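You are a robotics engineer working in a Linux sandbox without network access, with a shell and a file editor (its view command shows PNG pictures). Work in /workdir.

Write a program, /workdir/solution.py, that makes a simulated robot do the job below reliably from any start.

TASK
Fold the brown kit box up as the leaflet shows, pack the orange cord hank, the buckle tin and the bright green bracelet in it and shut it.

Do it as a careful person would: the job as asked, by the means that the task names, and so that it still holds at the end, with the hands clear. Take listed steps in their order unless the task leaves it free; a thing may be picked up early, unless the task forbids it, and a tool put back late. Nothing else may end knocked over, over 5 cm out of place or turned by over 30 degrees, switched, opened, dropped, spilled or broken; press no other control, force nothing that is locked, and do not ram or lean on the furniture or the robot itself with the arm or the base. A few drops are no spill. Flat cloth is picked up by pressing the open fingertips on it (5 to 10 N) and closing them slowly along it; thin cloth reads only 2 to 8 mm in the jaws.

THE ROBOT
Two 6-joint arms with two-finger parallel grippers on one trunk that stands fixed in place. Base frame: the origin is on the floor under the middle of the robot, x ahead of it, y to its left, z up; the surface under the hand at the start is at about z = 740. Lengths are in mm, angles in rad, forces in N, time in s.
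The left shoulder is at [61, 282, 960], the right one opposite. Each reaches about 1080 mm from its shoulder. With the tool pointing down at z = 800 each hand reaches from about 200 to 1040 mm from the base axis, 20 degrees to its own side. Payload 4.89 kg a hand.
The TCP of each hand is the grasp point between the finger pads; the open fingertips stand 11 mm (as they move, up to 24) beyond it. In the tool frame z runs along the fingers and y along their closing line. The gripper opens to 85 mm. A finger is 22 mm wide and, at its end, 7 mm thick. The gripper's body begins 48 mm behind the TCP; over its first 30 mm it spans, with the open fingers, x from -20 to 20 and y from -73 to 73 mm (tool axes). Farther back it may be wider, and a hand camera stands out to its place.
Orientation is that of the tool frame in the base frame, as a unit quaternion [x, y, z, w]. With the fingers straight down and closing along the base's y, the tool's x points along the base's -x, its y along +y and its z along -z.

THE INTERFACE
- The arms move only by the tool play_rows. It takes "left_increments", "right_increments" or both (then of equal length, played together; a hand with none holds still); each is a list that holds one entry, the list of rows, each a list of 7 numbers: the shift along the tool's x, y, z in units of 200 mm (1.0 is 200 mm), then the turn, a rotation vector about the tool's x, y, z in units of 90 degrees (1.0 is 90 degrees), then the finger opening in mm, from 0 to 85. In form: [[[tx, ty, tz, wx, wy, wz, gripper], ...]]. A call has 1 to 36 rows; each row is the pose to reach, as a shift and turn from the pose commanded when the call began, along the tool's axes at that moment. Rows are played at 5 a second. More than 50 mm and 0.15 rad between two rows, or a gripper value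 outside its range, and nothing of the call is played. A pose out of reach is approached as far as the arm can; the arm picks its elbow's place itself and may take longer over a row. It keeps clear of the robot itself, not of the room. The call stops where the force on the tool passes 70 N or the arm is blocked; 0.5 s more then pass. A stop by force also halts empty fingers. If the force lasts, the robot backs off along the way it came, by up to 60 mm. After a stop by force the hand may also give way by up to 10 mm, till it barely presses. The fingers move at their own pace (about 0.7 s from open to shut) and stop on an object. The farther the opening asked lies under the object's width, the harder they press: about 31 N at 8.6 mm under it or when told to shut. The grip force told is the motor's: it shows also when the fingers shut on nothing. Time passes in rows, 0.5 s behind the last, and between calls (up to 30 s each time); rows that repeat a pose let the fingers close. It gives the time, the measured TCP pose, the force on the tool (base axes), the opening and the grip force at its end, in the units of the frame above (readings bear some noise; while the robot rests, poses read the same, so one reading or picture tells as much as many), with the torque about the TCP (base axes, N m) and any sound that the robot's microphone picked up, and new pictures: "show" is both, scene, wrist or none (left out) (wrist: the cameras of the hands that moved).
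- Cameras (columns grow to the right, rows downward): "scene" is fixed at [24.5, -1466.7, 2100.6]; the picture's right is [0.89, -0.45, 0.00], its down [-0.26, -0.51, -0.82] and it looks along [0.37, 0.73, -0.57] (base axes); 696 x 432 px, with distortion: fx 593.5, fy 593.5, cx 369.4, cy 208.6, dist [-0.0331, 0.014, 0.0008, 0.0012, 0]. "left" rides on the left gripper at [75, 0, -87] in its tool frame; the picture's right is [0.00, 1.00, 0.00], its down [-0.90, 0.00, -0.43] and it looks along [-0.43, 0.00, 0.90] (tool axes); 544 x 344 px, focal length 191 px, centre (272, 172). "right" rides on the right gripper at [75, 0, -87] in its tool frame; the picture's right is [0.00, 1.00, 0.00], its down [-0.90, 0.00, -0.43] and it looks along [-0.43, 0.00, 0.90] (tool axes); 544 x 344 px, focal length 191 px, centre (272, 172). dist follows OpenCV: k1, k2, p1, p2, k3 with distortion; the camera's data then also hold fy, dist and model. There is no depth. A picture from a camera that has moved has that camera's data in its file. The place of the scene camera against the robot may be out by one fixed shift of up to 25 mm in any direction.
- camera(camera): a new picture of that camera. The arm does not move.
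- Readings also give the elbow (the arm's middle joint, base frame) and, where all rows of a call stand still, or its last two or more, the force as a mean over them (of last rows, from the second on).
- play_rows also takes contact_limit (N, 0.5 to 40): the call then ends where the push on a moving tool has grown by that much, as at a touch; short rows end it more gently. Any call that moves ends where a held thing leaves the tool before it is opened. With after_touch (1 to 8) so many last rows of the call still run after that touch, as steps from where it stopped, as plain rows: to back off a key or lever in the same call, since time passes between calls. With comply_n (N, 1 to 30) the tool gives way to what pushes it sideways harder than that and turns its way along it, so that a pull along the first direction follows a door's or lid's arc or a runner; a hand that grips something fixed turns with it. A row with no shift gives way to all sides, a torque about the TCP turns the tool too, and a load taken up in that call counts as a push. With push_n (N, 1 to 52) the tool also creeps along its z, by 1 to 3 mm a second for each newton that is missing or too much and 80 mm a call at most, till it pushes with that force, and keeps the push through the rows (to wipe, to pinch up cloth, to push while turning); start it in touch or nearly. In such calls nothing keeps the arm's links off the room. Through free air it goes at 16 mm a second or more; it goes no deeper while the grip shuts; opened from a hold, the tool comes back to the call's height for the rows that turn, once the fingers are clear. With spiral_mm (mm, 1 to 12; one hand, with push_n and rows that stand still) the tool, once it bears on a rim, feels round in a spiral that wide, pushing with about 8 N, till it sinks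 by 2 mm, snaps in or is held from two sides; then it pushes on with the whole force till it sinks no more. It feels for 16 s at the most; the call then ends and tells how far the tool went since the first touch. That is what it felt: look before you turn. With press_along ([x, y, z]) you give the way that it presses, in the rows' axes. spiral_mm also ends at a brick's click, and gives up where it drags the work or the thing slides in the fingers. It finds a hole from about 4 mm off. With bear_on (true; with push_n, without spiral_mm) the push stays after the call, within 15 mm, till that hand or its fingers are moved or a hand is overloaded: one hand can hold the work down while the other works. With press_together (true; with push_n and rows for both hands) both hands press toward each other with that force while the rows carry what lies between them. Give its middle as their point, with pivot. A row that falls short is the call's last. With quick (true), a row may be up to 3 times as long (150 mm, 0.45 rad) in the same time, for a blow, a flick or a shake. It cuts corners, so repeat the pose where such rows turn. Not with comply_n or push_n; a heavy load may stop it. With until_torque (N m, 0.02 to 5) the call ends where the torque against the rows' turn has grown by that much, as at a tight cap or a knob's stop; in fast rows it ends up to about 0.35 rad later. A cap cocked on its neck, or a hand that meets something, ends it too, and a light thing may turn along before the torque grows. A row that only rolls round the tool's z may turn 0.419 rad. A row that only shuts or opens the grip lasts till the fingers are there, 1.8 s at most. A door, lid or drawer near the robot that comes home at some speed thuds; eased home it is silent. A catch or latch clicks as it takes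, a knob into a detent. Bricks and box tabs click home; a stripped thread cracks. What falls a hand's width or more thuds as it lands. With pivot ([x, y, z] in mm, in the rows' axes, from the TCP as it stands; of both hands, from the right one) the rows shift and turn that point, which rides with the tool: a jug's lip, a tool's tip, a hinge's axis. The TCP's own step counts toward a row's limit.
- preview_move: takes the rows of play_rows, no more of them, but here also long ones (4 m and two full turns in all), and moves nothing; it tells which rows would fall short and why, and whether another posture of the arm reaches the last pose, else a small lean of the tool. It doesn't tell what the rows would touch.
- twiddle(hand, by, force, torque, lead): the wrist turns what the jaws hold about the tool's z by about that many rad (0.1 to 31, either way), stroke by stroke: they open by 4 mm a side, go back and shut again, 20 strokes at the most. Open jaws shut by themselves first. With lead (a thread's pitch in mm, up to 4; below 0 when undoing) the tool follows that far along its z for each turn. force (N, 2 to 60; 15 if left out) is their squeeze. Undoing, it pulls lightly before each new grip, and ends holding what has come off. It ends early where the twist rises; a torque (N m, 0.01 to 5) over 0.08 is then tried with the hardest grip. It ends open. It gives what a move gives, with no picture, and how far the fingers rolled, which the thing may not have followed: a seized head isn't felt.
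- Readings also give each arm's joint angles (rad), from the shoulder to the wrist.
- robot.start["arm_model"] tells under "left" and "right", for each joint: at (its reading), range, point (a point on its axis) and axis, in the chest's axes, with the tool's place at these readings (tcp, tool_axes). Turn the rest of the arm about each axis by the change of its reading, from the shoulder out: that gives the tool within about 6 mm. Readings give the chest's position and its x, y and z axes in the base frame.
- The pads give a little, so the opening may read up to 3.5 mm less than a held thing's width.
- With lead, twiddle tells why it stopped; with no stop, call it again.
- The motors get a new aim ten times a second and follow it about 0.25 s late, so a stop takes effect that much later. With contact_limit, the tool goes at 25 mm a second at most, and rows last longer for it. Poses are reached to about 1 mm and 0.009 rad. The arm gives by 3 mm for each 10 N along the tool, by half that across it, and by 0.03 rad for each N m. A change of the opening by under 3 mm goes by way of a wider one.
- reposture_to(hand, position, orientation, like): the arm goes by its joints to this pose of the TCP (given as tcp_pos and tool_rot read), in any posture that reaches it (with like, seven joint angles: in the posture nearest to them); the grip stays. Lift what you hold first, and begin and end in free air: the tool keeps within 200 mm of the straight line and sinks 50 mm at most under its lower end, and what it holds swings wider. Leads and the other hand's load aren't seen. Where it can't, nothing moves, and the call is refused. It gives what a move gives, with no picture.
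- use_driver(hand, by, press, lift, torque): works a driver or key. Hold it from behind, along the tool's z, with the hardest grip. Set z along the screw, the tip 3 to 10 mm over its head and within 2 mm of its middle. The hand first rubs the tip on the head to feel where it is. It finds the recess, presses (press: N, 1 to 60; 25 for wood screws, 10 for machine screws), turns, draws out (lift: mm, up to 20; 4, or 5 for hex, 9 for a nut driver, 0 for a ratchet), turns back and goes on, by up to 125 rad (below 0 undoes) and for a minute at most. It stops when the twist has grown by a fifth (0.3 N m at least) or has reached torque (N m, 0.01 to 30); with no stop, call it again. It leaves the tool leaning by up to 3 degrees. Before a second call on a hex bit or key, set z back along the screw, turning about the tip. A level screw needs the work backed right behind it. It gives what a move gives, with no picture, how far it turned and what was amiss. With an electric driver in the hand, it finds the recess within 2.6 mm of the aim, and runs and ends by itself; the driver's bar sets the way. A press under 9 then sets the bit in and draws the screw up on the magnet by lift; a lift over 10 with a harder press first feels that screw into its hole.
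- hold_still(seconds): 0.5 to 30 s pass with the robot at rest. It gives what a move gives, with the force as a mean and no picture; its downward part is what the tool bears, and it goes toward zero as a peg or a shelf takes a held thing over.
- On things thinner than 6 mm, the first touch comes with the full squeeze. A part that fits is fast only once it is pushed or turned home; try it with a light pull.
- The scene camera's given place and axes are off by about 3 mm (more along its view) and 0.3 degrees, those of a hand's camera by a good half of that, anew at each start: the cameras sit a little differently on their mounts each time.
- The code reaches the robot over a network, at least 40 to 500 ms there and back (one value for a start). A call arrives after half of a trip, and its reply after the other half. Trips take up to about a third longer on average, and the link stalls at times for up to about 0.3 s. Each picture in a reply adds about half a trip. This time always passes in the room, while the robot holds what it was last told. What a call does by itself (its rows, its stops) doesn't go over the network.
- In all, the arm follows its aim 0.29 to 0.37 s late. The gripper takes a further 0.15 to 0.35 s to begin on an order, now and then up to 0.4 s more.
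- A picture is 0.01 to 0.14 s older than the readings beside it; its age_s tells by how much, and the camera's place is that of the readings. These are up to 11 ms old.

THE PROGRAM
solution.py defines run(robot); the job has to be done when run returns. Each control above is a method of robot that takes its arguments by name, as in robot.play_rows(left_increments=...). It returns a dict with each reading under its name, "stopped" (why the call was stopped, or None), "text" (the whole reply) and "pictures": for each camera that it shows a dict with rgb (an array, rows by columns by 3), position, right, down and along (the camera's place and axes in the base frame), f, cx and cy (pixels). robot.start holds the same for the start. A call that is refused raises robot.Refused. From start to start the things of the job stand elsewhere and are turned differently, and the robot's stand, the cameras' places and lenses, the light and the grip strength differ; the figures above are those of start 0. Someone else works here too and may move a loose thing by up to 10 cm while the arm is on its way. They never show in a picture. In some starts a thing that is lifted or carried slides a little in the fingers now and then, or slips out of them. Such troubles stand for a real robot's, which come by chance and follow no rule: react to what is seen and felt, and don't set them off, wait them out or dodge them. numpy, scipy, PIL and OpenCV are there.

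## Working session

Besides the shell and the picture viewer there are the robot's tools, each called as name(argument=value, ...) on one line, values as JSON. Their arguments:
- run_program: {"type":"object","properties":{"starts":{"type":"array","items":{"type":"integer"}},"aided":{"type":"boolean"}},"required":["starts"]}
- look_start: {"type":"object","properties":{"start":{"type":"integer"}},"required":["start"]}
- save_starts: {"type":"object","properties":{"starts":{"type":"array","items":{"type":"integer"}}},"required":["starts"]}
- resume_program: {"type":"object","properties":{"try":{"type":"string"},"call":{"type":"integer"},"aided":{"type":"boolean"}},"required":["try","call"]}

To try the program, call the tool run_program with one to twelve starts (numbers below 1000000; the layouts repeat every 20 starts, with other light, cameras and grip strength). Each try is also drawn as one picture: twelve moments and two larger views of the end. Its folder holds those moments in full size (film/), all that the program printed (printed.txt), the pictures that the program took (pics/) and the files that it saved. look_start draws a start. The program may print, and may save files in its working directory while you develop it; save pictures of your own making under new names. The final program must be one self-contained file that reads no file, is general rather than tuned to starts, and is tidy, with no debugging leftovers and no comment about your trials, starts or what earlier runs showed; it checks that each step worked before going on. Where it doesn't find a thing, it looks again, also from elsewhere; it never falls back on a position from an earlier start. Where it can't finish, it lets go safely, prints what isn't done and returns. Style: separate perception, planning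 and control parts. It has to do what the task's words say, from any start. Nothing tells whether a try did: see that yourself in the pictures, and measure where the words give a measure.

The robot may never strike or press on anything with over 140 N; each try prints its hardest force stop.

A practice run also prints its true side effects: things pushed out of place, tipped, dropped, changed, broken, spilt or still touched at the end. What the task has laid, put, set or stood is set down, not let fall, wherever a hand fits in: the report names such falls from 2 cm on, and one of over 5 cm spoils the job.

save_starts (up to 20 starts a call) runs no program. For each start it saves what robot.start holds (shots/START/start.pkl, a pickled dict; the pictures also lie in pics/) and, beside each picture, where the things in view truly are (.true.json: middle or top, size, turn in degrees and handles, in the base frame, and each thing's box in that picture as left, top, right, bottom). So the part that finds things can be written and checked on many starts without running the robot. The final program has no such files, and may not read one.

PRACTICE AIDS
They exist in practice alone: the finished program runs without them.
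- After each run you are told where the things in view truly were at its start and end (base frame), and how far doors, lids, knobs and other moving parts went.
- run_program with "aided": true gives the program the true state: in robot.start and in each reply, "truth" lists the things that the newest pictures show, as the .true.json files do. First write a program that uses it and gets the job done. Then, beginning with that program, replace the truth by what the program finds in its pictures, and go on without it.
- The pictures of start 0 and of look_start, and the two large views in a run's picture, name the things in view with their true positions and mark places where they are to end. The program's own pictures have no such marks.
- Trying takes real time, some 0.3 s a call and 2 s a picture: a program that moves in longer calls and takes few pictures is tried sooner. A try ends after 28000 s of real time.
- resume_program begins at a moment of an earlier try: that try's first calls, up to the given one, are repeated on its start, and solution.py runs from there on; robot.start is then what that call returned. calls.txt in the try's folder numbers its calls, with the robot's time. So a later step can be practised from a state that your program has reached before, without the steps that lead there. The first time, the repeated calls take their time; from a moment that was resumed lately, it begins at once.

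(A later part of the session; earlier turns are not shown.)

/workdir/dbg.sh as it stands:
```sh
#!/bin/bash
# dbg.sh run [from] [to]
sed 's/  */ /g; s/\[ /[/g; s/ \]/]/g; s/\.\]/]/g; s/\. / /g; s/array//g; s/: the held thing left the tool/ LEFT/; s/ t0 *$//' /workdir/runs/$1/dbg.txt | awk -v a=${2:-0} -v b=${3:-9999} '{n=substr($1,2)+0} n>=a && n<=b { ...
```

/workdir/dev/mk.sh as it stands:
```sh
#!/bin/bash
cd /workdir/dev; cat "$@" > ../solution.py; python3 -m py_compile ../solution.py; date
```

View /workdir/tmp/m.png

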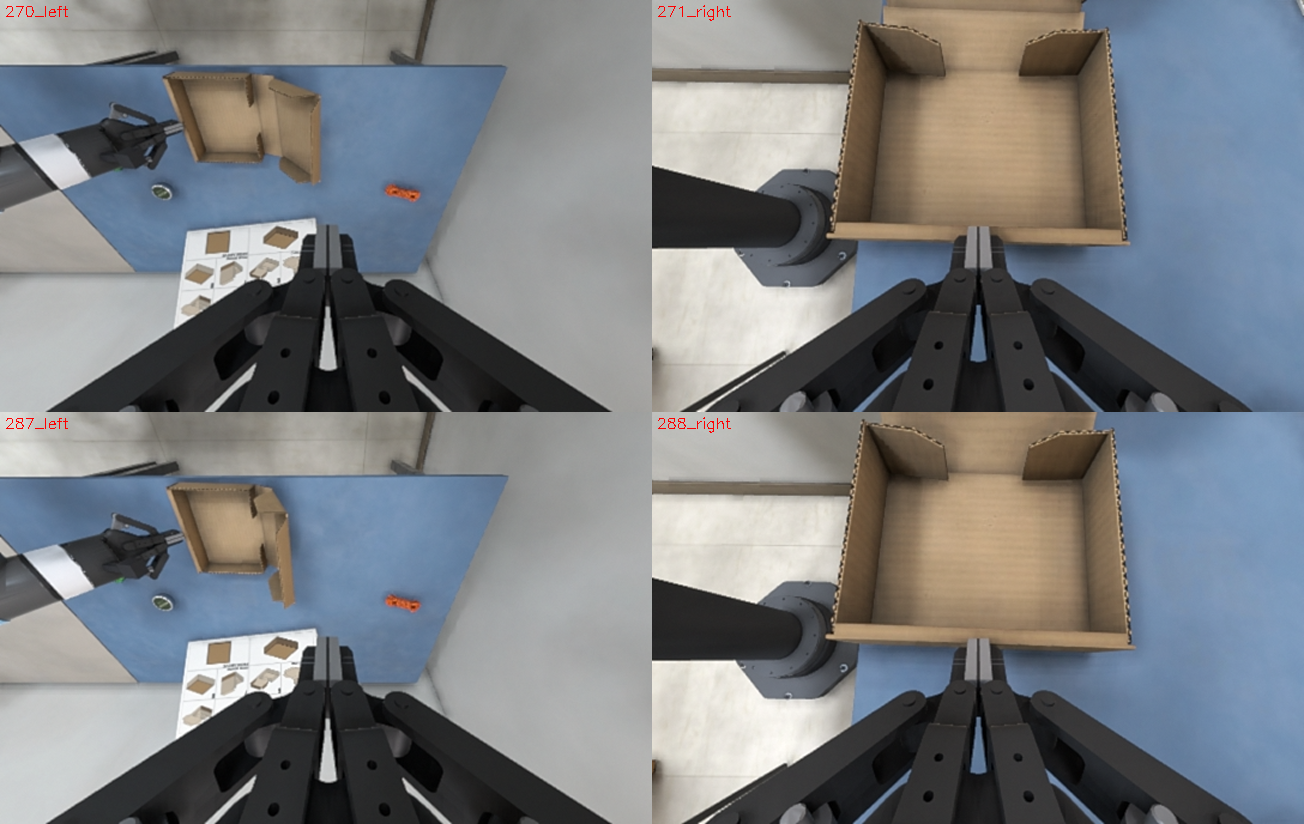

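run_program(starts=[28,39], aided=true)

```text
start 28: the program ran to its end; ended at 546 s after 256 calls; force stops 0; side effects: none; picture: runs/055_start28/film.png
truly, at the start (base frame, mm): brown kit box middle [780.0, 58.0, 741.0], turned 11.0 degrees; orange cord hank middle [885.0, 441.0, 750.0], turned 74.0 degrees; brown kit box inside top [779.0, 59.0, 743.0], turned 11.0 degrees; buckle tin middle [790.0, -182.0, 749.0], turned -62.0 degrees; bright green bracelet middle [781.0, -310.0, 749.0], turned -130.0 degrees; brown kit box left lid wing middle [645.0, 234.0, 741.0], turned to 0.0 degrees (shut 90.0, open 0.0); brown kit box left back ear middle [653.0, 135.0, 741.0], turned to 0.0 degrees (shut 90.0, open 0.0); brown kit box lid middle [743.0, 250.0, 741.0], turned to 0.0 degrees (shut 90.0, open 0.0); brown kit box lid flap middle [726.0, 338.0, 741.0], turned to 0.0 degrees (shut 90.0, open 0.0); brown kit box back wall middle [761.0, 156.0, 741.0], turned to -0.0 degrees (shut 90.0, open 0.0); brown kit box left side middle [672.0, 37.0, 741.0], turned to 0.0 degrees (shut 90.0, open 0.0); brown kit box right lid wing middle [841.0, 271.0, 741.0], turned to 0.0 degrees (shut 90.0, open 0.0); brown kit box right back ear middle [869.0, 176.0, 741.0], turned to 0.0 degrees (shut 90.0, open 0.0); brown kit box left front ear middle [691.0, -63.0, 741.0], turned to -0.0 degrees (shut 90.0, open 0.0); brown kit box right side middle [888.0, 78.0, 741.0], turned to 0.0 degrees (shut 90.0, open 0.0)
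truly, at the end (base frame, mm): brown kit box middle [675.0, -3.0, 741.0], turned 0.0 degrees; orange cord hank middle [885.0, 441.0, 750.0], turned 74.0 degrees; brown kit box inside top [675.0, -2.0, 743.0], turned 0.0 degrees; buckle tin middle [878.0, -220.0, 749.0], turned -62.0 degrees; bright green bracelet middle [781.0, -310.0, 749.0], turned -130.0 degrees; brown kit box lid flap middle [676.0, 157.0, 919.0], turned to 60.7 degrees (shut 90.0, open 0.0); brown kit box left lid wing middle [594.0, 123.0, 849.0], turned to 92.9 degrees (shut 90.0, open 0.0); brown kit box lid middle [675.0, 138.0, 839.0], turned to 21.1 degrees (shut 90.0, open 0.0); brown kit box right lid wing middle [756.0, 122.0, 849.0], turned to 94.2 degrees (shut 90.0, open 0.0); brown kit box wall top middle [675.0, -77.0, 788.0], turned to 91.6 degrees (shut 90.0, open 0.0)
truly, parts that move: brown kit box left lid wing turns from 90 (shut) to 0 (open) degrees: 0 at the start, -0.1 to 157.5 on the way, 92.9 at the end; brown kit box left back ear turns from 90 (shut) to 0 (open) degrees: 0 at the start, -57.2 to 165 on the way, 93.9 at the end; brown kit box lid turns from 90 (shut) to 0 (open) degrees: 0 at the start, -0.2 to 45.3 on the way, 21.1 at the end; brown kit box lid flap turns from 90 (shut) to 0 (open) degrees: 0 at the start, 0 to 104.6 on the way, 60.7 at the end; brown kit box back wall turns from 90 (shut) to 0 (open) degrees: -0 at the start, -0.7 to 45.6 on the way, 45.6 at the end; brown kit box left side turns from 90 (shut) to 0 (open) degrees: 0 at the start, -0.3 to 154.2 on the way, 90.7 at the end; brown kit box right lid wing turns from 90 (shut) to 0 (open) degrees: 0 at the start, 0 to 159.2 on the way, 94.2 at the end; brown kit box right back ear turns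 from 90 (shut) to 0 (open) degrees: 0 at the start, -64.6 to 164.1 on the way, 93.2 at the end
The box is folded, packed and shut.

start 39: the program ran to its end; ended at 587 s after 257 calls; force stops 0; side effects: none; picture: runs/055_start39/film.png
truly, at the start (base frame, mm): brown kit box middle [801.0, 32.0, 741.0], turned -1.0 degrees; orange cord hank middle [799.0, 419.0, 750.0], turned 171.0 degrees; brown kit box inside top [801.0, 34.0, 743.0], turned -1.0 degrees; buckle tin middle [847.0, -226.0, 749.0], turned -56.0 degrees; bright green bracelet middle [955.0, -138.0, 749.0], turned 143.0 degrees; brown kit box left lid wing middle [704.0, 232.0, 741.0], turned to 0.0 degrees (shut 90.0, open 0.0); brown kit box left back ear middle [692.0, 134.0, 741.0], turned to 0.0 degrees (shut 90.0, open 0.0); brown kit box lid flap middle [805.0, 318.0, 741.0], turned to 0.0 degrees (shut 90.0, open 0.0); brown kit box lid middle [804.0, 228.0, 741.0], turned to 0.0 degrees (shut 90.0, open 0.0); brown kit box left front ear middle [690.0, -69.0, 741.0], turned to -0.0 degrees (shut 90.0, open 0.0); brown kit box inner wall middle [799.0, -121.0, 741.0], turned to 0.0 degrees (shut 90.0, open 0.0); brown kit box back wall middle [802.0, 133.0, 741.0], turned to -0.0 degrees (shut 90.0, open 0.0); brown kit box wall top middle [800.0, -95.0, 741.0], turned to -0.0 degrees (shut 90.0, open 0.0); brown kit box left side middle [691.0, 34.0, 741.0], turned to 0.0 degrees (shut 90.0, open 0.0); brown kit box front wall middle [800.0, -68.0, 741.0], turned to -0.0 degrees (shut 90.0, open 0.0)
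truly, at the end (base frame, mm): brown kit box middle [686.0, -2.0, 741.0], turned 0.0 degrees; orange cord hank middle [799.0, 419.0, 750.0], turned 171.0 degrees; brown kit box inside top [686.0, 0.0, 743.0], turned 0.0 degrees; buckle tin middle [847.0, -226.0, 749.0], turned -56.0 degrees; bright green bracelet middle [942.0, -278.0, 749.0], turned 139.0 degrees; brown kit box lid flap middle [686.0, 155.0, 921.0], turned to 58.8 degrees (shut 90.0, open 0.0); brown kit box left lid wing middle [605.0, 122.0, 850.0], turned to 93.5 degrees (shut 90.0, open 0.0); brown kit box lid middle [686.0, 137.0, 840.0], turned to 21.8 degrees (shut 90.0, open 0.0); brown kit box right lid wing middle [767.0, 122.0, 850.0], turned to 94.3 degrees (shut 90.0, open 0.0); brown kit box wall top middle [686.0, -75.0, 789.0], turned to 90.3 degrees (shut 90.0, open 0.0)
truly, parts that move: brown kit box left lid wing turns from 90 (shut) to 0 (open) degrees: 0 at the start, -2.4 to 158.4 on the way, 93.5 at the end; brown kit box left back ear turns from 90 (shut) to 0 (open) degrees: 0 at the start, -54.8 to 163 on the way, 92.6 at the end; brown kit box lid flap turns from 90 (shut) to 0 (open) degrees: 0 at the start, 0 to 102.8 on the way, 58.8 at the end; brown kit box lid turns from 90 (shut) to 0 (open) degrees: 0 at the start, -0.3 to 46 on the way, 21.8 at the end; brown kit box left front ear turns from 90 (shut) to 0 (open) degrees: -0 at the start, -54.8 to 164.5 on the way, 90 at the end; brown kit box inner wall turns from 90 (shut) to 0 (open) degrees: 0 at the start, 0 to 110 on the way, 88.8 at the end; brown kit box back wall turns from 90 (shut) to 0 (open) degrees: -0 at the start, -0.7 to 45.9 on the way, 45.9 at the end; brown kit box wall top turns from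 90 (shut) to 0 (open) degrees: -0 at the start, -0 to 97.5 on the way, 90.3 at the end
The box is folded, packed and shut.
```

```bash
cd /workdir && ls && cat mk.sh && wc -l src/*.py && ./dbg.sh 055_start28 210 | cut -c1-220 | head -80
```

```text
__pycache__
brief.sh
dbg.sh
dev
mk.sh
pics
runs
shots
solution.py
src
start0
tmp
#!/bin/bash
cd /workdir/src; if [ "$1" = final ]; then cat s?_*.py > ../solution.py; else cat s?_*.py z_debug.py "$@" > ../solution.py; fi; python3 -m py_compile ../solution.py; wc -l ../solution.py; date
  193 src/s0_geometry.py
  328 src/s1_perception.py
  371 src/s2_planning.py
  138 src/s3_control.py
  595 src/s4_job.py
   12 src/x_back.py
   14 src/x_far.py
   15 src/x_roll.py
   28 src/x_seat.py
   12 src/x_slide.py
    2 src/x_trace.py
   85 src/z_debug.py
 1793 total
#211  box lr [676.1 -2.7] 89.9 q0.82 err[-0.9 -0.7] -0.1
#215  box l [676.6 -2.6] 90.0 q0.92 err[-0.4 -0.6] 0.0
#215  -- bend_back
#217  B*[266.5 52.9] f[0.7 0.5] w55.4 F[-65 55.9] f[0.1 28.2] w0.0 | fw=89 iw=88 lid=-0 lf=60 wt=91 box[0.4 0.6]
#219  B*[266.5 13.8] f[-0.2 0.2] w55.4 F[-65 55.9] f[0.2 28.8] w0.0 | fw=89 iw=88 lid=-0 lf=60 wt=91 box[0.4 0.6]
#221  B*[267.5 12.8] f[0.7 1] w2.9 F[-64.9 55.9] f[-0 27.3] w0.0 | fw=89 iw=88 lid=0 lf=90 wt=91 box[0.4 0.6]
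#223  B*[251 85.6] f[3.6 0.1] w2.9 F[-65.5 55.7] f[-0.1 26.6] w0.0 | fw=90 iw=88 lid=12 lf=77 wt=91 box[0.4 0.6] t1
#225  B*[207.5 146.1] f[1.4 0.7] w2.9 F[-65.6 55.8] f[-0.9 27.2] w0.0 | fw=90 iw=88 lid=25 lf=63 wt=91 box[-0.6 0.6] t2
#227  B*[143.2 186.2] f[1.6 0.9] w2.9 F[-65.4 55.7] f[-0.8 26.2] w0.0 | fw=90 iw=88 lid=26 lf=50 wt=91 box[-0.6 0.6] t1
#229  B*[125.9 192.1] f[1.6 0.6] w3.1 F[-65.4 55.7] f[-1.5 28.1] w0.0 | fw=90 iw=88 lid=26 lf=48 wt=91 box[0.4 0.6] t1
#231  B*[107.5 196.3] f[0.8 0.7] w3.1 F[-65.4 55.7] f[-0.3 26.8] w0.0 | fw=90 iw=88 lid=26 lf=45 wt=91 box[0.4 0.6] t1
#232  B*[88.2 198.8] f[1.2 0.7] w3.3 F[-65.4 55.7] f[-0.7 27.8] w0.0
#233  B*[68.3 199.1] f[0.8 0.5] w2.9 F[-65.5 55.7] f[-0.8 27.2] w0.0
#235  B*[206 146.3] f[1.7 0.7] w3.0 F[-64.9 55.9] f[-0.1 27.6] w0.0 | fw=89 iw=88 lid=15 lf=64 wt=91 box[0.4 0.6]
#236  B*[183.8 201.8] f[-0.4 0.1] w40.1 F[-65.1 55.9] f[-0.1 26.9] w0.0
#238  B*[273.5 70.8] f[-0.3 -1.1] w0.3 F[-65 55.9] f[-0.7 28] w0.0 | fw=89 iw=88 lid=10 lf=61 wt=91 box[0.4 0.6]
#240  B*[203.2 114.8] f[0.4 -0.1] w0.3 F[-65.4 55.7] f[-0.9 28.5] w0.0 | fw=89 iw=88 lid=11 lf=61 wt=91 box[0.4 0.6]
#242  B*[118.8 161.8] f[-0.2 0.5] w0.3 F[-65.7 55.7] f[0 26.9] w0.0 | fw=90 iw=88 lid=18 lf=61 wt=91 box[0.4 0.6] t2
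#244  B*[94.4 164.6] f[0.4 -0.1] w0.3 F[-65.6 55.7] f[0.2 26.4] w0.0 | fw=90 iw=88 lid=20 lf=61 wt=91 box[0.4 0.6] t2
#246  B*[58.8 156.1] f[0.9 0.8] w0.3 F[-65.4 55.7] f[-0.9 26.3] w0.0 | fw=89 iw=88 lid=20 lf=61 wt=91 box[0.4 0.6] t1
#248  B*[31.3 144.9] f[0.5 0.6] w0.3 F[-65.6 55.7] f[-1.2 27.7] w0.0 | fw=90 iw=88 lid=29 lf=61 wt=91 box[0.4 0.6] t1
#250  B*[6.4 125.2] f[0.8 0.6] w0.3 F[-65.5 55.7] f[-0.7 27.4] w0.0 | fw=90 iw=88 lid=45 lf=61 wt=92 box[0.4 0.6] t1
#251  B*[244.6 227.5] f[-0.1 0.7] w0.3 F[-65.1 55.8] f[0 27.9] w0.0
#254  box lr [675.6 -2.4] 89.6 q0.85 err[-0.4 -0.4] -0.4 t0 bw:46 lid:22 |bw=46 fw=89 iw=88 lbe=94 lfe=90 ls=91 lid=22 rbe=93 rfe=90 rs=91 wt=92
#256  end llw=93 lid=21 lf=61 rlw=94 wt=92 cpu 8
```

```bash
cd /workdir && cat src/s4_job.py
```

```text
# ======================================================================================
# The job, step by step
# ======================================================================================

class Job:
    def __init__(self, robot):
        self.robot, self.arms, self.eyes = robot, Arms(robot), Eyes(robot)
        self.table_z = 740.0        # roughly, until the fingers have felt it
        self.table = self.reach = self.box = None
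        self.things = {}
        self.holding = None         # the hand that holds the box down
        self.carried = None         # the grasp, while a thing is in it

    def steps(self):
        return [('finding the box and the things', self.survey),
                ('making room', self.make_room),
                ('laying the blank to hand', self.lay_out),
                ('folding the sides', self.fold_sides),
                ('folding the ears', self.fold_ears),
                ('locking the front wall', self.fold_front),
                ("folding the lid's wings and flap", self.fold_lid),
                ('raising the back wall', self.raise_back),
                *((f'packing the {name}', lambda name=name: self.pack(name)) for name in PLACES),
                ('checking the contents', self.check_contents),
                ('shutting the lid', self.shut)]

    # ---- shared moves -----------------------------------------------------------------

    def free_hands(self):
        return [hand for hand in HANDS if hand != self.holding]

    def travel(self, goals, clearance=110):
        if self.holding in goals:
            self.holding = None
        self.arms.travel(goals, self.table_z + clearance)

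    def stand_back(self, hands=HANDS):
        self.travel({hand: overview(hand, self.table_z) for hand in hands}, 150)

    def draw_back(self, hands):
        """Lets go of any card and backs the hands off along their fingers."""
        for hand in hands:
            if self.arms.width(hand) > 2:
                self.arms.grip(hand, min(85, self.arms.width(hand) + 12))
            aim = self.arms.aim[hand]
            self.arms.move(hand, aim.moved(-70 * aim.R[:, 2]), step=12)

    def persist(self, act, worked, complaint, tries=3):
        """Acts until a look shows that it worked."""
        for attempt in range(tries):
            try:
                act(attempt)
            except Stopped:
                self.draw_back(self.free_hands())
            if worked():
                return
        raise Setback(complaint)

    # ---- looking ----------------------------------------------------------------------

    def survey(self):
        self.stand_back()
        views = self.eyes.views()
        self.table = Table(views, self.table_z)
        self.reach = Reach(self.robot.start, self.table)
        self.find_box(views)
        for name in KINDS:
            seen = [(np.linalg.norm(thing.centre - view.position), thing) for view in views
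                    if (thing := find_thing(view, name, self.table_z))]
            if seen:
                self.things[name] = min(seen, key=lambda pair: pair[0])[1]
            else:
                self.search(name)

    def lookouts(self, hand):
        """Places from which this hand sees its half of the table."""
        yield overview(hand, self.table_z)
        for x, y in ((700, 40), (740, 330), (930, 330), (930, 100)):
            target = np.array([x, y * SIDE[hand], self.table_z])
            yield self.reach.first(hand, [viewpoint(target, 380, lean=lean) for lean in (0, 15, 30)])

    def find_box(self, views, loose=()):
        """Searches these pictures for the box, and if need be takes others from elsewhere."""
        elsewhere = ((hand, pose) for hand in self.free_hands() for pose in self.lookouts(hand))
        while True:
            rough = search_box(views, self.table, self.box)
            box, found = locate_box(views, rough, loose) if rough else (None, 0)
            if found > 0.55:
                self.box = box
                return
            hand, pose = next(elsewhere, (None, None))
            if not hand:
                raise Setback('the box is not to be seen as it should be')
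            self.travel({hand: pose}, 250)
            views = [self.eyes.view(hand)]
            self.stand_back([hand])

    def observe(self, *loose, hands=None):
        """Measures the box's place and the `loose` folds anew; returns how far it has moved."""
        was, views = self.box, self.eyes.views(hands or self.free_hands())
        box, found = locate_box(views, was, loose)
        if found > 0.55:
            self.box = box
        else:
            self.find_box(views, loose)
        return max(np.linalg.norm(self.box.point(0, v) - was.point(0, v)) for v in (-100, 200))

    def watch(self, hand, v, clearance=110, u=0):
        self.travel({hand: viewpoint(self.box.point(u, v), 330)}, clearance)

    def note(self, thing):
        u, v, _ = self.box.local(thing.centre)
        floor = CARD if abs(u) < 86 and abs(v) < 76 else 0
        self.things[thing.name] = thing._replace(centre=np.array([*thing.centre[:2], self.table_z + floor]))

    def search(self, name):
        """Looks for a thing from one place after another."""
        for hand in sorted(HANDS, key=lambda hand: -SIDE[hand] * (self.things[name].centre[1] if name in self.things else 0)):
            for pose in self.lookouts(hand):
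                self.travel({hand: pose}, 250)
                thing = find_thing(self.eyes.view(hand), name, self.table_z)
                if thing:
                    break
            self.stand_back([hand])
            if thing:
                return self.note(thing)
        raise Setback(f'the {name} is not to be found')

    # ---- picking up and setting down --------------------------------------------------

    def others(self, name):
        return [thing for thing in self.things.values() if thing.name != name]

    def pick(self, name):
        """Takes the thing in a hand, after a last look from just above it."""
        for _ in range(6):
            thing = self.things[name]
            grasp = plan_grasp(thing, self.reach, obstacles(self.table, self.box, self.others(name)))
            hand, back = grasp.hand, -grasp.pose.R[:, 2]
            if self.arms.aim[OTHER[hand]].p[2] < self.table_z + 400:
                self.stand_back([OTHER[hand]])
            hover = hovering(grasp.pose)
            self.travel({hand: hover}, 150)
            seen = find_thing(self.eyes.view(hand), name, thing.centre[2], near=thing.centre)
            if not seen:
                self.search(name)
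                continue
            self.note(seen)
            turn = wrap(seen.heading - thing.heading, 180) if name == 'hank' else 0
            if np.linalg.norm(seen.centre - thing.centre) > 14 or abs(turn) > 14:
                continue
            grasp = grasp._replace(heading=grasp.heading + turn)
            grasp = grasp._replace(pose=gripping_pose(name, self.things[name].centre, *grasp[2:], grasp.pose.grip))
            self.arms.move(hand, grasp.pose.moved(55 * back), rest=2)
            if not self.arms.move(hand, grasp.pose, step=5, touch=10):
                self.arms.grip(hand, 0)
                if 0.6 * KINDS[name].width < self.arms.width(hand) < min(KINDS[name].length, 1.4 * KINDS[name].width) + 3:
                    self.carried = grasp
                    return grasp
                self.arms.grip(hand, grasp.pose.grip)
            self.arms.move(hand, hover.gripping(grasp.pose.grip), step=20)
        raise Setback(f'the {name} could not be gripped')

    def carry(self, name, points, turn=0.0):
        """Carries the thing's underside through these points, turning it after the first."""
        grasp, start = self.carried, self.things[name].centre
        turns = [rotation(UP, turn if i else 0) for i in range(len(points))]
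        self.arms.move(grasp.hand, *(Pose(point + R @ (grasp.pose.p - start), R @ grasp.pose.R)
                                     for point, R in zip(points, turns)), step=20, carrying=True)

    def set_down(self, depth):
        """Lowers the carried thing until it is borne, about `depth` below, and lets it go."""
        hand = self.carried.hand
        above = self.arms.aim[hand]
        if not self.arms.move(hand, above.moved(-UP * (depth - 8)), step=5, touch=6, carrying=True):
            self.arms.move(hand, above.moved(-UP * (depth + 6)), step=1.5, touch=3, carrying=True)
        self.arms.grip(hand, min(85, self.arms.width(hand) + 9))
        self.carried = None
        aim = self.arms.aim[hand]
        self.arms.move(hand, aim.moved(-70 * aim.R[:, 2]), step=15)

    def put(self, name, place, route, turn=0.0):
        """Carries the thing along `route`, sets it down at `place` and looks where it then lies,
        also if it slipped out on the way."""
        hand = self.carried.hand
        try:
            self.carry(name, route, turn)
            self.set_down(route[-1][2] - place[2])
        except Stopped:
            place = self.arms.measured(hand).tip
            self.let_go()
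        self.arms.grip(hand, 85)
        seen = find_thing(self.eyes.view(hand), name, self.table_z, near=place)
        if seen:
            self.note(seen)
        else:
            self.search(name)

    def let_go(self):
        """Ends a carry where it is: what is still in the fingers is set down."""
        hand = self.carried.hand
        self.arms.wait(1.0)
        if self.arms.width(hand) > 8:
            self.set_down(max(10, self.arms.measured(hand).tip[2] - self.table_z))
        else:
            self.carried = None
            self.arms.move(hand, self.arms.aim[hand].moved(UP * 50), step=15)

    def park(self, name, home):
        """Sets the carried thing down where it is out of the way and easy to take."""
        thing = self.things[name]
        spot = parking_spot(thing, self.carried, self.reach, self.table, self.box, home, self.others(name))
        self.put(name, spot, [thing.centre + UP * 30, spot + UP * 30])

    def make_room(self):
        home = work_place(self.table, self.box)
        for _ in range(8):
            name = next((name for name, thing in self.things.items()
                         if in_the_way(thing.centre, KINDS[name].length / 2, self.box, home)), None)
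            if not name:
                return
            self.pick(name)
            self.park(name, home)
        raise Setback('the things could not be moved out of the way')

    # ---- holding and sliding the box --------------------------------------------------

    def lay_out(self):
        """Slides the blank to the work place, then matches the cameras to each other on it."""
        for within in (7, 7, 7, 8, 10, 13, 16, 20):
            self.stand_back()
            self.observe()
            home = work_place(self.table, self.box)
            if max(np.linalg.norm(self.box.origin - home.origin), 3 * abs(wrap(self.box.heading - home.heading))) < within:
                return self.calibrate()
            if any(in_the_way(thing.centre, KINDS[name].length / 2, self.box, home) for name, thing in self.things.items()):
                self.make_room()
                self.stand_back()
            self.slide(home)
        raise Setback('the blank would not slide to the work place')

    def slide(self, home):
        """Both hands press on the blank and draw it along."""
        places = {self.box.front_hand: -100, self.box.back_hand: 230}
        sways = {hand: next((sway for sway in (0, 12, 24) if self.reach.allows(
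            hand, holder(self.box, hand, v, lean=15, sway=sway).moved(UP * 60))), 36) for hand, v in places.items()}

        def fingers(box):
            return {hand: holder(box, hand, v, lean=15, sway=sways[hand]) for hand, v in places.items()}

        self.travel({hand: pose.moved(UP * 60) for hand, pose in fingers(self.box).items()})
        if self.observe(hands=[self.box.front_hand]) > 15:
            return
        self.arms.play({hand: [pose.moved(UP * 15)] for hand, pose in fingers(self.box).items()})
        self.arms.press(fingers(self.box), 20)
        self.feel_table()
        steps = [fingers(box) for box in slide_route(self.box, work_place(self.table, self.box))]
        self.arms.play({hand: [pressing(step[hand], 20) for step in steps] for hand in HANDS}, rest=2)
        self.arms.play({hand: [steps[-1][hand].moved(UP * 15)] for hand in HANDS}, step=15)
        self.box = home

    def feel_table(self):
        """Takes the table's height from the fingers that press on the flat card."""
        heights = [pose.tip[2] - HALF_X * abs(pose.R[2, 0]) - HALF_Y * abs(pose.R[2, 1]) - CARD + 0.4
                   for hand in HANDS if self.arms.force(hand)[2] > 8 for pose in [self.arms.measured(hand)]]
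        if heights:
            self.table_z = self.table.z = self.box.origin[2] = np.mean(heights)

    def calibrate(self):
        views = []
        for heading in (90, 180, 270):
            self.travel({hand: viewpoint(self.box.point(0, v), 280, heading)
                         for hand, v in ((self.box.front_hand, -110), (self.box.back_hand, 230))})
            views += self.eyes.views()
        self.box = fit_edges(views, locate_box(views, self.box)[0], calibrate=True)[0]

    def hold(self, hand, v, force, watch_at, z=CARD, lean=35, clearance=110):
        """One hand holds the box down at `v`, once a look from above shows it still there;
        the other watches."""
        for _ in range(5):
            self.watch(OTHER[hand], watch_at, clearance)
            self.travel({hand: holder(self.box, hand, v, z, lean).moved(UP * 60)}, clearance)
            if self.observe() > 15:
                continue
            pose = holder(self.box, hand, v, z, lean)
            self.arms.move(hand, pose.moved(UP * 15))
            self.arms.press({hand: pose}, force)
            if self.arms.force(hand)[2] > force / 3:
                self.arms.bear([hand], force)
                self.holding = hand
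                self.observe()
                return
            self.draw_back([hand])
        raise Setback('the box could not be held down')

    # ---- folding ----------------------------------------------------------------------

    def catch_edge(self, hand, crease, push, below):
        """Pushes the fingers against a flat panel's cut edge till they hold it by friction, and
        raises it a little. Returns how far they push in, and the panel's angle."""
        edge, angle = crease.point(crease.length, 0) - UP * below, np.degrees(np.arcsin(10 / crease.length))
        for attempt in range(3):
            self.travel({hand: crease.finger(edge + 9 * crease.out + UP * 12)}, 15 if attempt else 110)
            bite = 0.36 * push
            self.arms.move(hand, *(crease.finger(edge + gap * crease.out) for gap in (7, 3, -bite)), step=3, rest=3)
            for _ in range(3):
                lacking = push - self.arms.force(hand) @ crease.out
                if lacking < 2:
                    break
                bite += min(0.4 * lacking, 3)
                self.arms.move(hand, crease.finger(edge - bite * crease.out), step=3, rest=3)
            self.arms.move(hand, *crease.lifting(bite, below, (angle / 2, angle)), step=2, rest=3)
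            if self.arms.force(hand) @ crease.out > 3:
                return bite, angle
        raise Stopped('the edge slipped off the fingers')

    def fold(self, hand, fold, further):
        """Lifts a panel off the table and presses it so far over that it springs back to its place."""
        start, over = self.box.folds[fold.name], fold.over + further
        crease = Crease(self.box, fold.name, fold.pressed)
        if start < 15:
            caught = Crease(self.box, fold.name, fold.caught)
            below = 3.0 if self.table.margin(caught.point(caught.length, 0)) < 1 else 1.5
            bite, angle = self.catch_edge(hand, caught, 15, below)
            self.arms.move(hand, *caught.lifting(bite, below, np.linspace(angle, 58, 9)[1:]))
            self.arms.move(hand, *(caught.finger(caught.point(caught.length + 12, a, 0)) for a in (58, 25)), step=10)
            path = crease.pushing_over(28, over, fold.radius)
        else:
            path = crease.pushing_over(start, over, fold.radius)
            self.travel({hand: path[0].moved(4 * crease.out)})
        self.arms.move(hand, *path, step=8, rest=1)
        for _ in range(3):
            short = path[-1].p - self.arms.measured(hand).p
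            if abs(short[2]) < 0.7:
                break
            self.arms.move(hand, self.arms.aim[hand].moved(1.2 * short), rest=1)
        self.arms.wait(6)
        self.arms.move(hand, *crease.letting_up(over, fold.radius), step=15)
        drooping = {name: -32 for name, panel in PANELS.items() if panel.parent == fold.name}
        self.box = self.box.folded({fold.name: fold.rest} | drooping)

    def fold_each(self, folds, watch_at):
        hand = self.box.back_hand
        for fold in folds:
            def stands():
                """Seen from over its crease or from beyond, no two angles of a panel look alike."""
                self.watch(hand, watch_at, u=1.4 * max(0, PANELS[fold.name].hinge[0]))
                self.observe(fold.name)
                return self.box.folds[fold.name] >= fold.least

            self.persist(lambda attempt: self.fold(hand, fold, 4 * attempt), stands, f'the {fold.name} does not stay up')
            self.box = self.box.folded({fold.name: fold.rest})

    def fold_sides(self):
        self.hold(self.box.front_hand, -28, 40, watch_at=150)
        self.fold_each(SIDES, watch_at=150)

    def fold_ear(self, hand, su, sv, gap):
        """Swings an ear in and squeezes it toward its side wall, so that it springs back square."""
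        sweep, (astride, squeeze) = ear_sweep(self.box, su, sv), ear_pinch(self.box, su, sv, gap)
        self.travel({hand: sweep[0]}, 75)
        if self.arms.move(hand, *sweep[1:], step=10, touch=12):
            raise Stopped('the ear did not give way')
        self.arms.move(hand, *astride, step=10)
        self.arms.move(hand, *squeeze, step=4, rest=15)
        self.arms.move(hand, squeeze[-1].moved(UP * 30), squeeze[-1].moved(UP * 100), step=12)

    def fold_ears(self):
        for sv, hand in ((BACK, self.box.back_hand), (FRONT, self.box.front_hand)):
            if sv == FRONT:
                self.hold(self.box.back_hand, 40, 45, watch_at=-150)
            for su in (FAR, NEAR):
                name = ear_name(su, sv)

                def square():
                    angle = fold_by_outline([self.eyes.view(self.holding)], self.box, name, np.arange(-10, 130, 5))
                    self.box = self.box.folded({name: angle})
                    return angle >= 80

                self.persist(lambda attempt: self.fold_ear(hand, su, sv, 14 - 1.5 * attempt), square,
                             f'the {name} does not stay in')
                self.box = self.box.folded({name: 92})

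    def lift_front(self):
        """Takes the front panels off the table by their cut edge and bends their creases."""
        hand, box = self.box.front_hand, self.box
        crease = Crease(box, 'front wall', length=98.5)
        bite, angle = self.catch_edge(hand, crease, 14, 1.5)
        self.arms.move(hand, *crease.lifting(bite, 1.5, np.linspace(angle, 55, 9)[1:]),
                       crease.finger(box.point(0, -110, 80)), crease.finger(box.point(0, -78, 78)), step=12, rest=12)
        self.arms.move(hand, crease.finger(box.point(0, -185, 80)), step=25)

    def roll_front(self):
        """Raises the front wall and rolls the inner wall over the ears till the two lie together."""
        hand = self.box.front_hand
        draw, roll, squeeze = rolling_paths(self.box)
        self.travel({hand: draw[0]}, 80)
        self.arms.move(hand, *draw[1:], step=10)
        self.arms.move(hand, *roll, step=4, turn=0.06, rest=2)
        if self.arms.width(hand) > roll[-1].grip + 5:
            raise Stopped('the inner wall is jammed between the fingers')
        for pose in squeeze:
            self.arms.move(hand, pose, step=1, rest=1)
            if self.arms.width(hand) < 11:
                return self.arms.grip(hand, 16, rest=2)
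        raise Stopped('the inner wall does not come up to the front wall')

    def seat_tabs(self):
        """Works the tabs into their slots, then presses on the rolled wall, in its middle and if
        need be over each tab, till both have clicked home."""
        hand = self.box.front_hand
        close, rub = tab_settling(self.box)
        self.arms.move(hand, *close, step=4, rest=3)
        self.arms.move(hand, *rub, step=1, rest=2)
        self.arms.grip(hand, 16, rest=2)
        self.arms.grip(hand, 30, rest=3)
        self.arms.move(hand, self.arms.aim[hand].moved(UP * 80))
        for u in (0, -47, 47):
            top = Pose.at_tip(self.box.point(u, -71, RIM + 0.5), self.box.tool(270))
            self.travel({hand: top.moved(UP * 15)}, 70 if u else 110)
            self.arms.press({hand: top}, 30)
            if self.arms.clicks >= 2:
                return

    def fold_front(self):
        hand = self.box.front_hand

        def lock(_):
            if self.box.folds['inner wall'] < 90:
                self.arms.clicks = 0
            if self.box.folds['front wall'] == 0:
                self.lift_front()
            self.roll_front()
            self.seat_tabs()

        def locked():
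            self.watch(hand, -150)
            views = [self.eyes.view(hand)]
            self.box = max(front_states(self.box, FRONT_LOCKED, *FRONT_LOOSE), key=lambda box: agreement(views, box))
            return self.box.folds['inner wall'] == 90 and self.arms.clicks >= 2

        self.watch(hand, -150)
        self.observe()
        self.persist(lock, locked, 'the front wall does not lock', tries=4)
        self.observe()

    def fold_lid(self):
        self.hold(self.box.front_hand, 155, 40, watch_at=310, lean=33, clearance=130)
        self.fold_each(LID_FOLDS, watch_at=310)

    def hold_rim(self):
        self.hold(self.box.front_hand, -75, 30, watch_at=240, z=RIM, clearance=230)

    def bend_back(self):
        """Lifts the lid by its flap till the back wall has stood upright, then bends the lid forward."""
        hand, box = self.box.back_hand, self.box
        start = box.folds['back wall']
        if start < 30:
            self.travel({hand: flap_pinch(box, start, 56, 40)})
            self.arms.move(hand, flap_pinch(box, start, 56), step=10)
            self.arms.move(hand, flap_pinch(box, start, 30), flap_pinch(box, start, 0), rest=3)
            if self.arms.width(hand) < 2:
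                raise Stopped('the flap is not in the fingers')
            self.box = box.folded({'back wall': 45})
            self.arms.move(hand, *(flap_pinch(box, a, 0) for a in np.linspace(start, 90, 17)[1:]), step=12, rest=15)
            self.arms.move(hand, *(flap_pinch(box, a, 0) for a in np.linspace(90, 45, 7)[1:]), step=15)
            if self.arms.width(hand) < 2:
                raise Stopped('the flap slipped out')
            self.arms.move(hand, *[flap_pinch(box, 45, 40)] * 3, flap_pinch(box, 45, 40, 60), step=15)
        push, leave = lid_bending_paths(box)
        self.arms.move(hand, *push[:2])
        self.arms.move(hand, *push[2:], step=12, rest=15)
        self.arms.move(hand, *leave, step=25)
        self.box = box.folded({'back wall': 46, 'lid': 21})

    def raise_back(self):
        def raised():
            self.stand_back([self.box.back_hand])
            self.observe('back wall', 'lid', hands=HANDS)
            return self.box.folds['back wall'] > 35 and self.box.folds['lid'] > 10

        self.hold_rim()
        self.persist(lambda _: self.bend_back(), raised, 'the back wall does not stay raised')
        self.stand_back()

    # ---- packing ----------------------------------------------------------------------

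    def pack(self, name):
        for _ in range(6):
            grasp = self.pick(name)
            turn = wrap(heading_of(self.box.way(-1, 0)) - grasp.heading)
            if grasp.lean or grasp.sway or abs(turn) > 130:
                self.park(name, self.box)
                continue
            self.observe(hands=[OTHER[grasp.hand]])
            place = self.box.point(*PLACES[name], CARD)
            self.put(name, place, carry_route(self.box, self.things[name].centre, place), turn)
            self.stand_back([grasp.hand])
            self.observe()
            if lies_packed(self.box, self.things[name]):
                return
        raise Setback(f'the {name} does not lie in the box as it should')

    def check_contents(self):
        hand = self.box.front_hand
        for _ in range(3):
            self.watch(hand, -15, 230)
            view = self.eyes.view(hand)
            self.stand_back([hand])
            seen = {name: find_thing(view, name, self.table_z + CARD, near=self.box.origin) for name in PLACES}
            missing = [name for name, thing in seen.items() if not (thing and lies_packed(self.box, thing))]
            if not missing:
                return
            for name in missing:
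                self.search(name)
                if not lies_packed(self.box, self.things[name]):
                    self.pack(name)

    # ---- shutting ---------------------------------------------------------------------

    def tuck(self):
        """The back hand bends the lid down while the front hand guides the flap in behind the wall."""
        self.hold_rim()
        box, move = self.box, self.arms.move
        front, back = box.front_hand, box.back_hand
        approach = lid_approach(box)
        self.travel({back: approach[0]}, 230)
        move(back, *approach[1:3], turn=0.1)
        move(back, *approach[3:], step=10, turn=0.08)
        move(back, lid_straddle(box, 25, (90, 32)), lid_straddle(box, 40, (78.5, 28)),
             lid_straddle(box, 51, (78.5, 29)), step=7, turn=0.06, rest=2)
        self.holding = None
        move(front, holder(box, front, -75, RIM + 4), *(pusher(box, v, z, 35) for v, z in ((-92, 70), (-98, 55), (-95, 34))), step=14)
        move(front, pusher(box, -78, 32, 35), step=4, rest=1)
        move(back, lid_straddle(box, 58, (77.5, 38)), lid_straddle(box, 70), step=4, turn=0.05, rest=2)
        move(front, *flap_sweep(box), step=3, rest=2)
        move(back, lid_straddle(box, 74), lid_straddle(box, 78), step=2, turn=0.03, rest=2)
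        move(front, pusher(box, -64, 56.5, 20), step=3)
        move(back, lid_straddle(box, 82), step=2, turn=0.03, rest=1)
        move(front, pusher(box, -100, 62, 20), step=5, rest=3)
        self.box = likeliest([self.eyes.view(front)], lid_states(box, *FLAP_IN, *FLAP_OUT), steps=(4, 2))

    def press_lid(self):
        box, front = self.box, self.box.front_hand
        self.travel({front: pusher(box, -28, 92, 20)}, 110)
        self.arms.move(front, pusher(box, -28, 55, 20), step=2, rest=25)

    def shut(self):
        def flap_is_in():
            return lid_end(self.box)[1] < 90 and self.box.folds['flap'] > 80

        def close(_):
            if not flap_is_in():
                self.tuck()
            if flap_is_in():
                self.press_lid()
            for hand, away in ((self.box.back_hand, 60), (self.box.front_hand, -60)):
                self.arms.move(hand, self.arms.aim[hand].moved(self.box.way(0, away, 80)), step=8)

        def is_shut():
            self.stand_back([self.box.back_hand])
            self.travel({self.box.front_hand: viewpoint(self.box.point(0, -40, 25), 220, lean=35)}, 230)
            self.arms.wait(5)
            views = self.eyes.views()
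            self.box, found = fit_edges(views, likeliest(views, lid_states(self.box, LID_SHUT, *FLAP_IN, *LID_SPRUNG)))
            flush = found > 0.55 and lid_end(self.box)[1] < RIM
            if not flush:
                self.observe()
            self.stand_back()
            return flush

        self.persist(close, is_shut, 'the lid does not stay shut', tries=5)

    def give_up(self):
        """Sets down what is carried and takes the hands clear."""
        if self.carried:
            self.let_go()
        self.draw_back([hand for hand in HANDS if self.arms.aim[hand].p[2] < self.table_z + 200])
        self.stand_back()


def run(robot):
    job = Job(robot)
    steps = job.steps()
    for number, (what, step) in enumerate(steps):
        try:
            step()
        except (Setback, robot.Refused) as reason:
            print(f'Stopped while {what}: {reason}. Not done:', ', '.join(name for name, _ in steps[number:]))
            try:
                job.give_up()
            except (Setback, robot.Refused) as reason:
                print(f'The hands could not be taken clear: {reason}')
            return
    print('The box is folded, packed and shut.')
```

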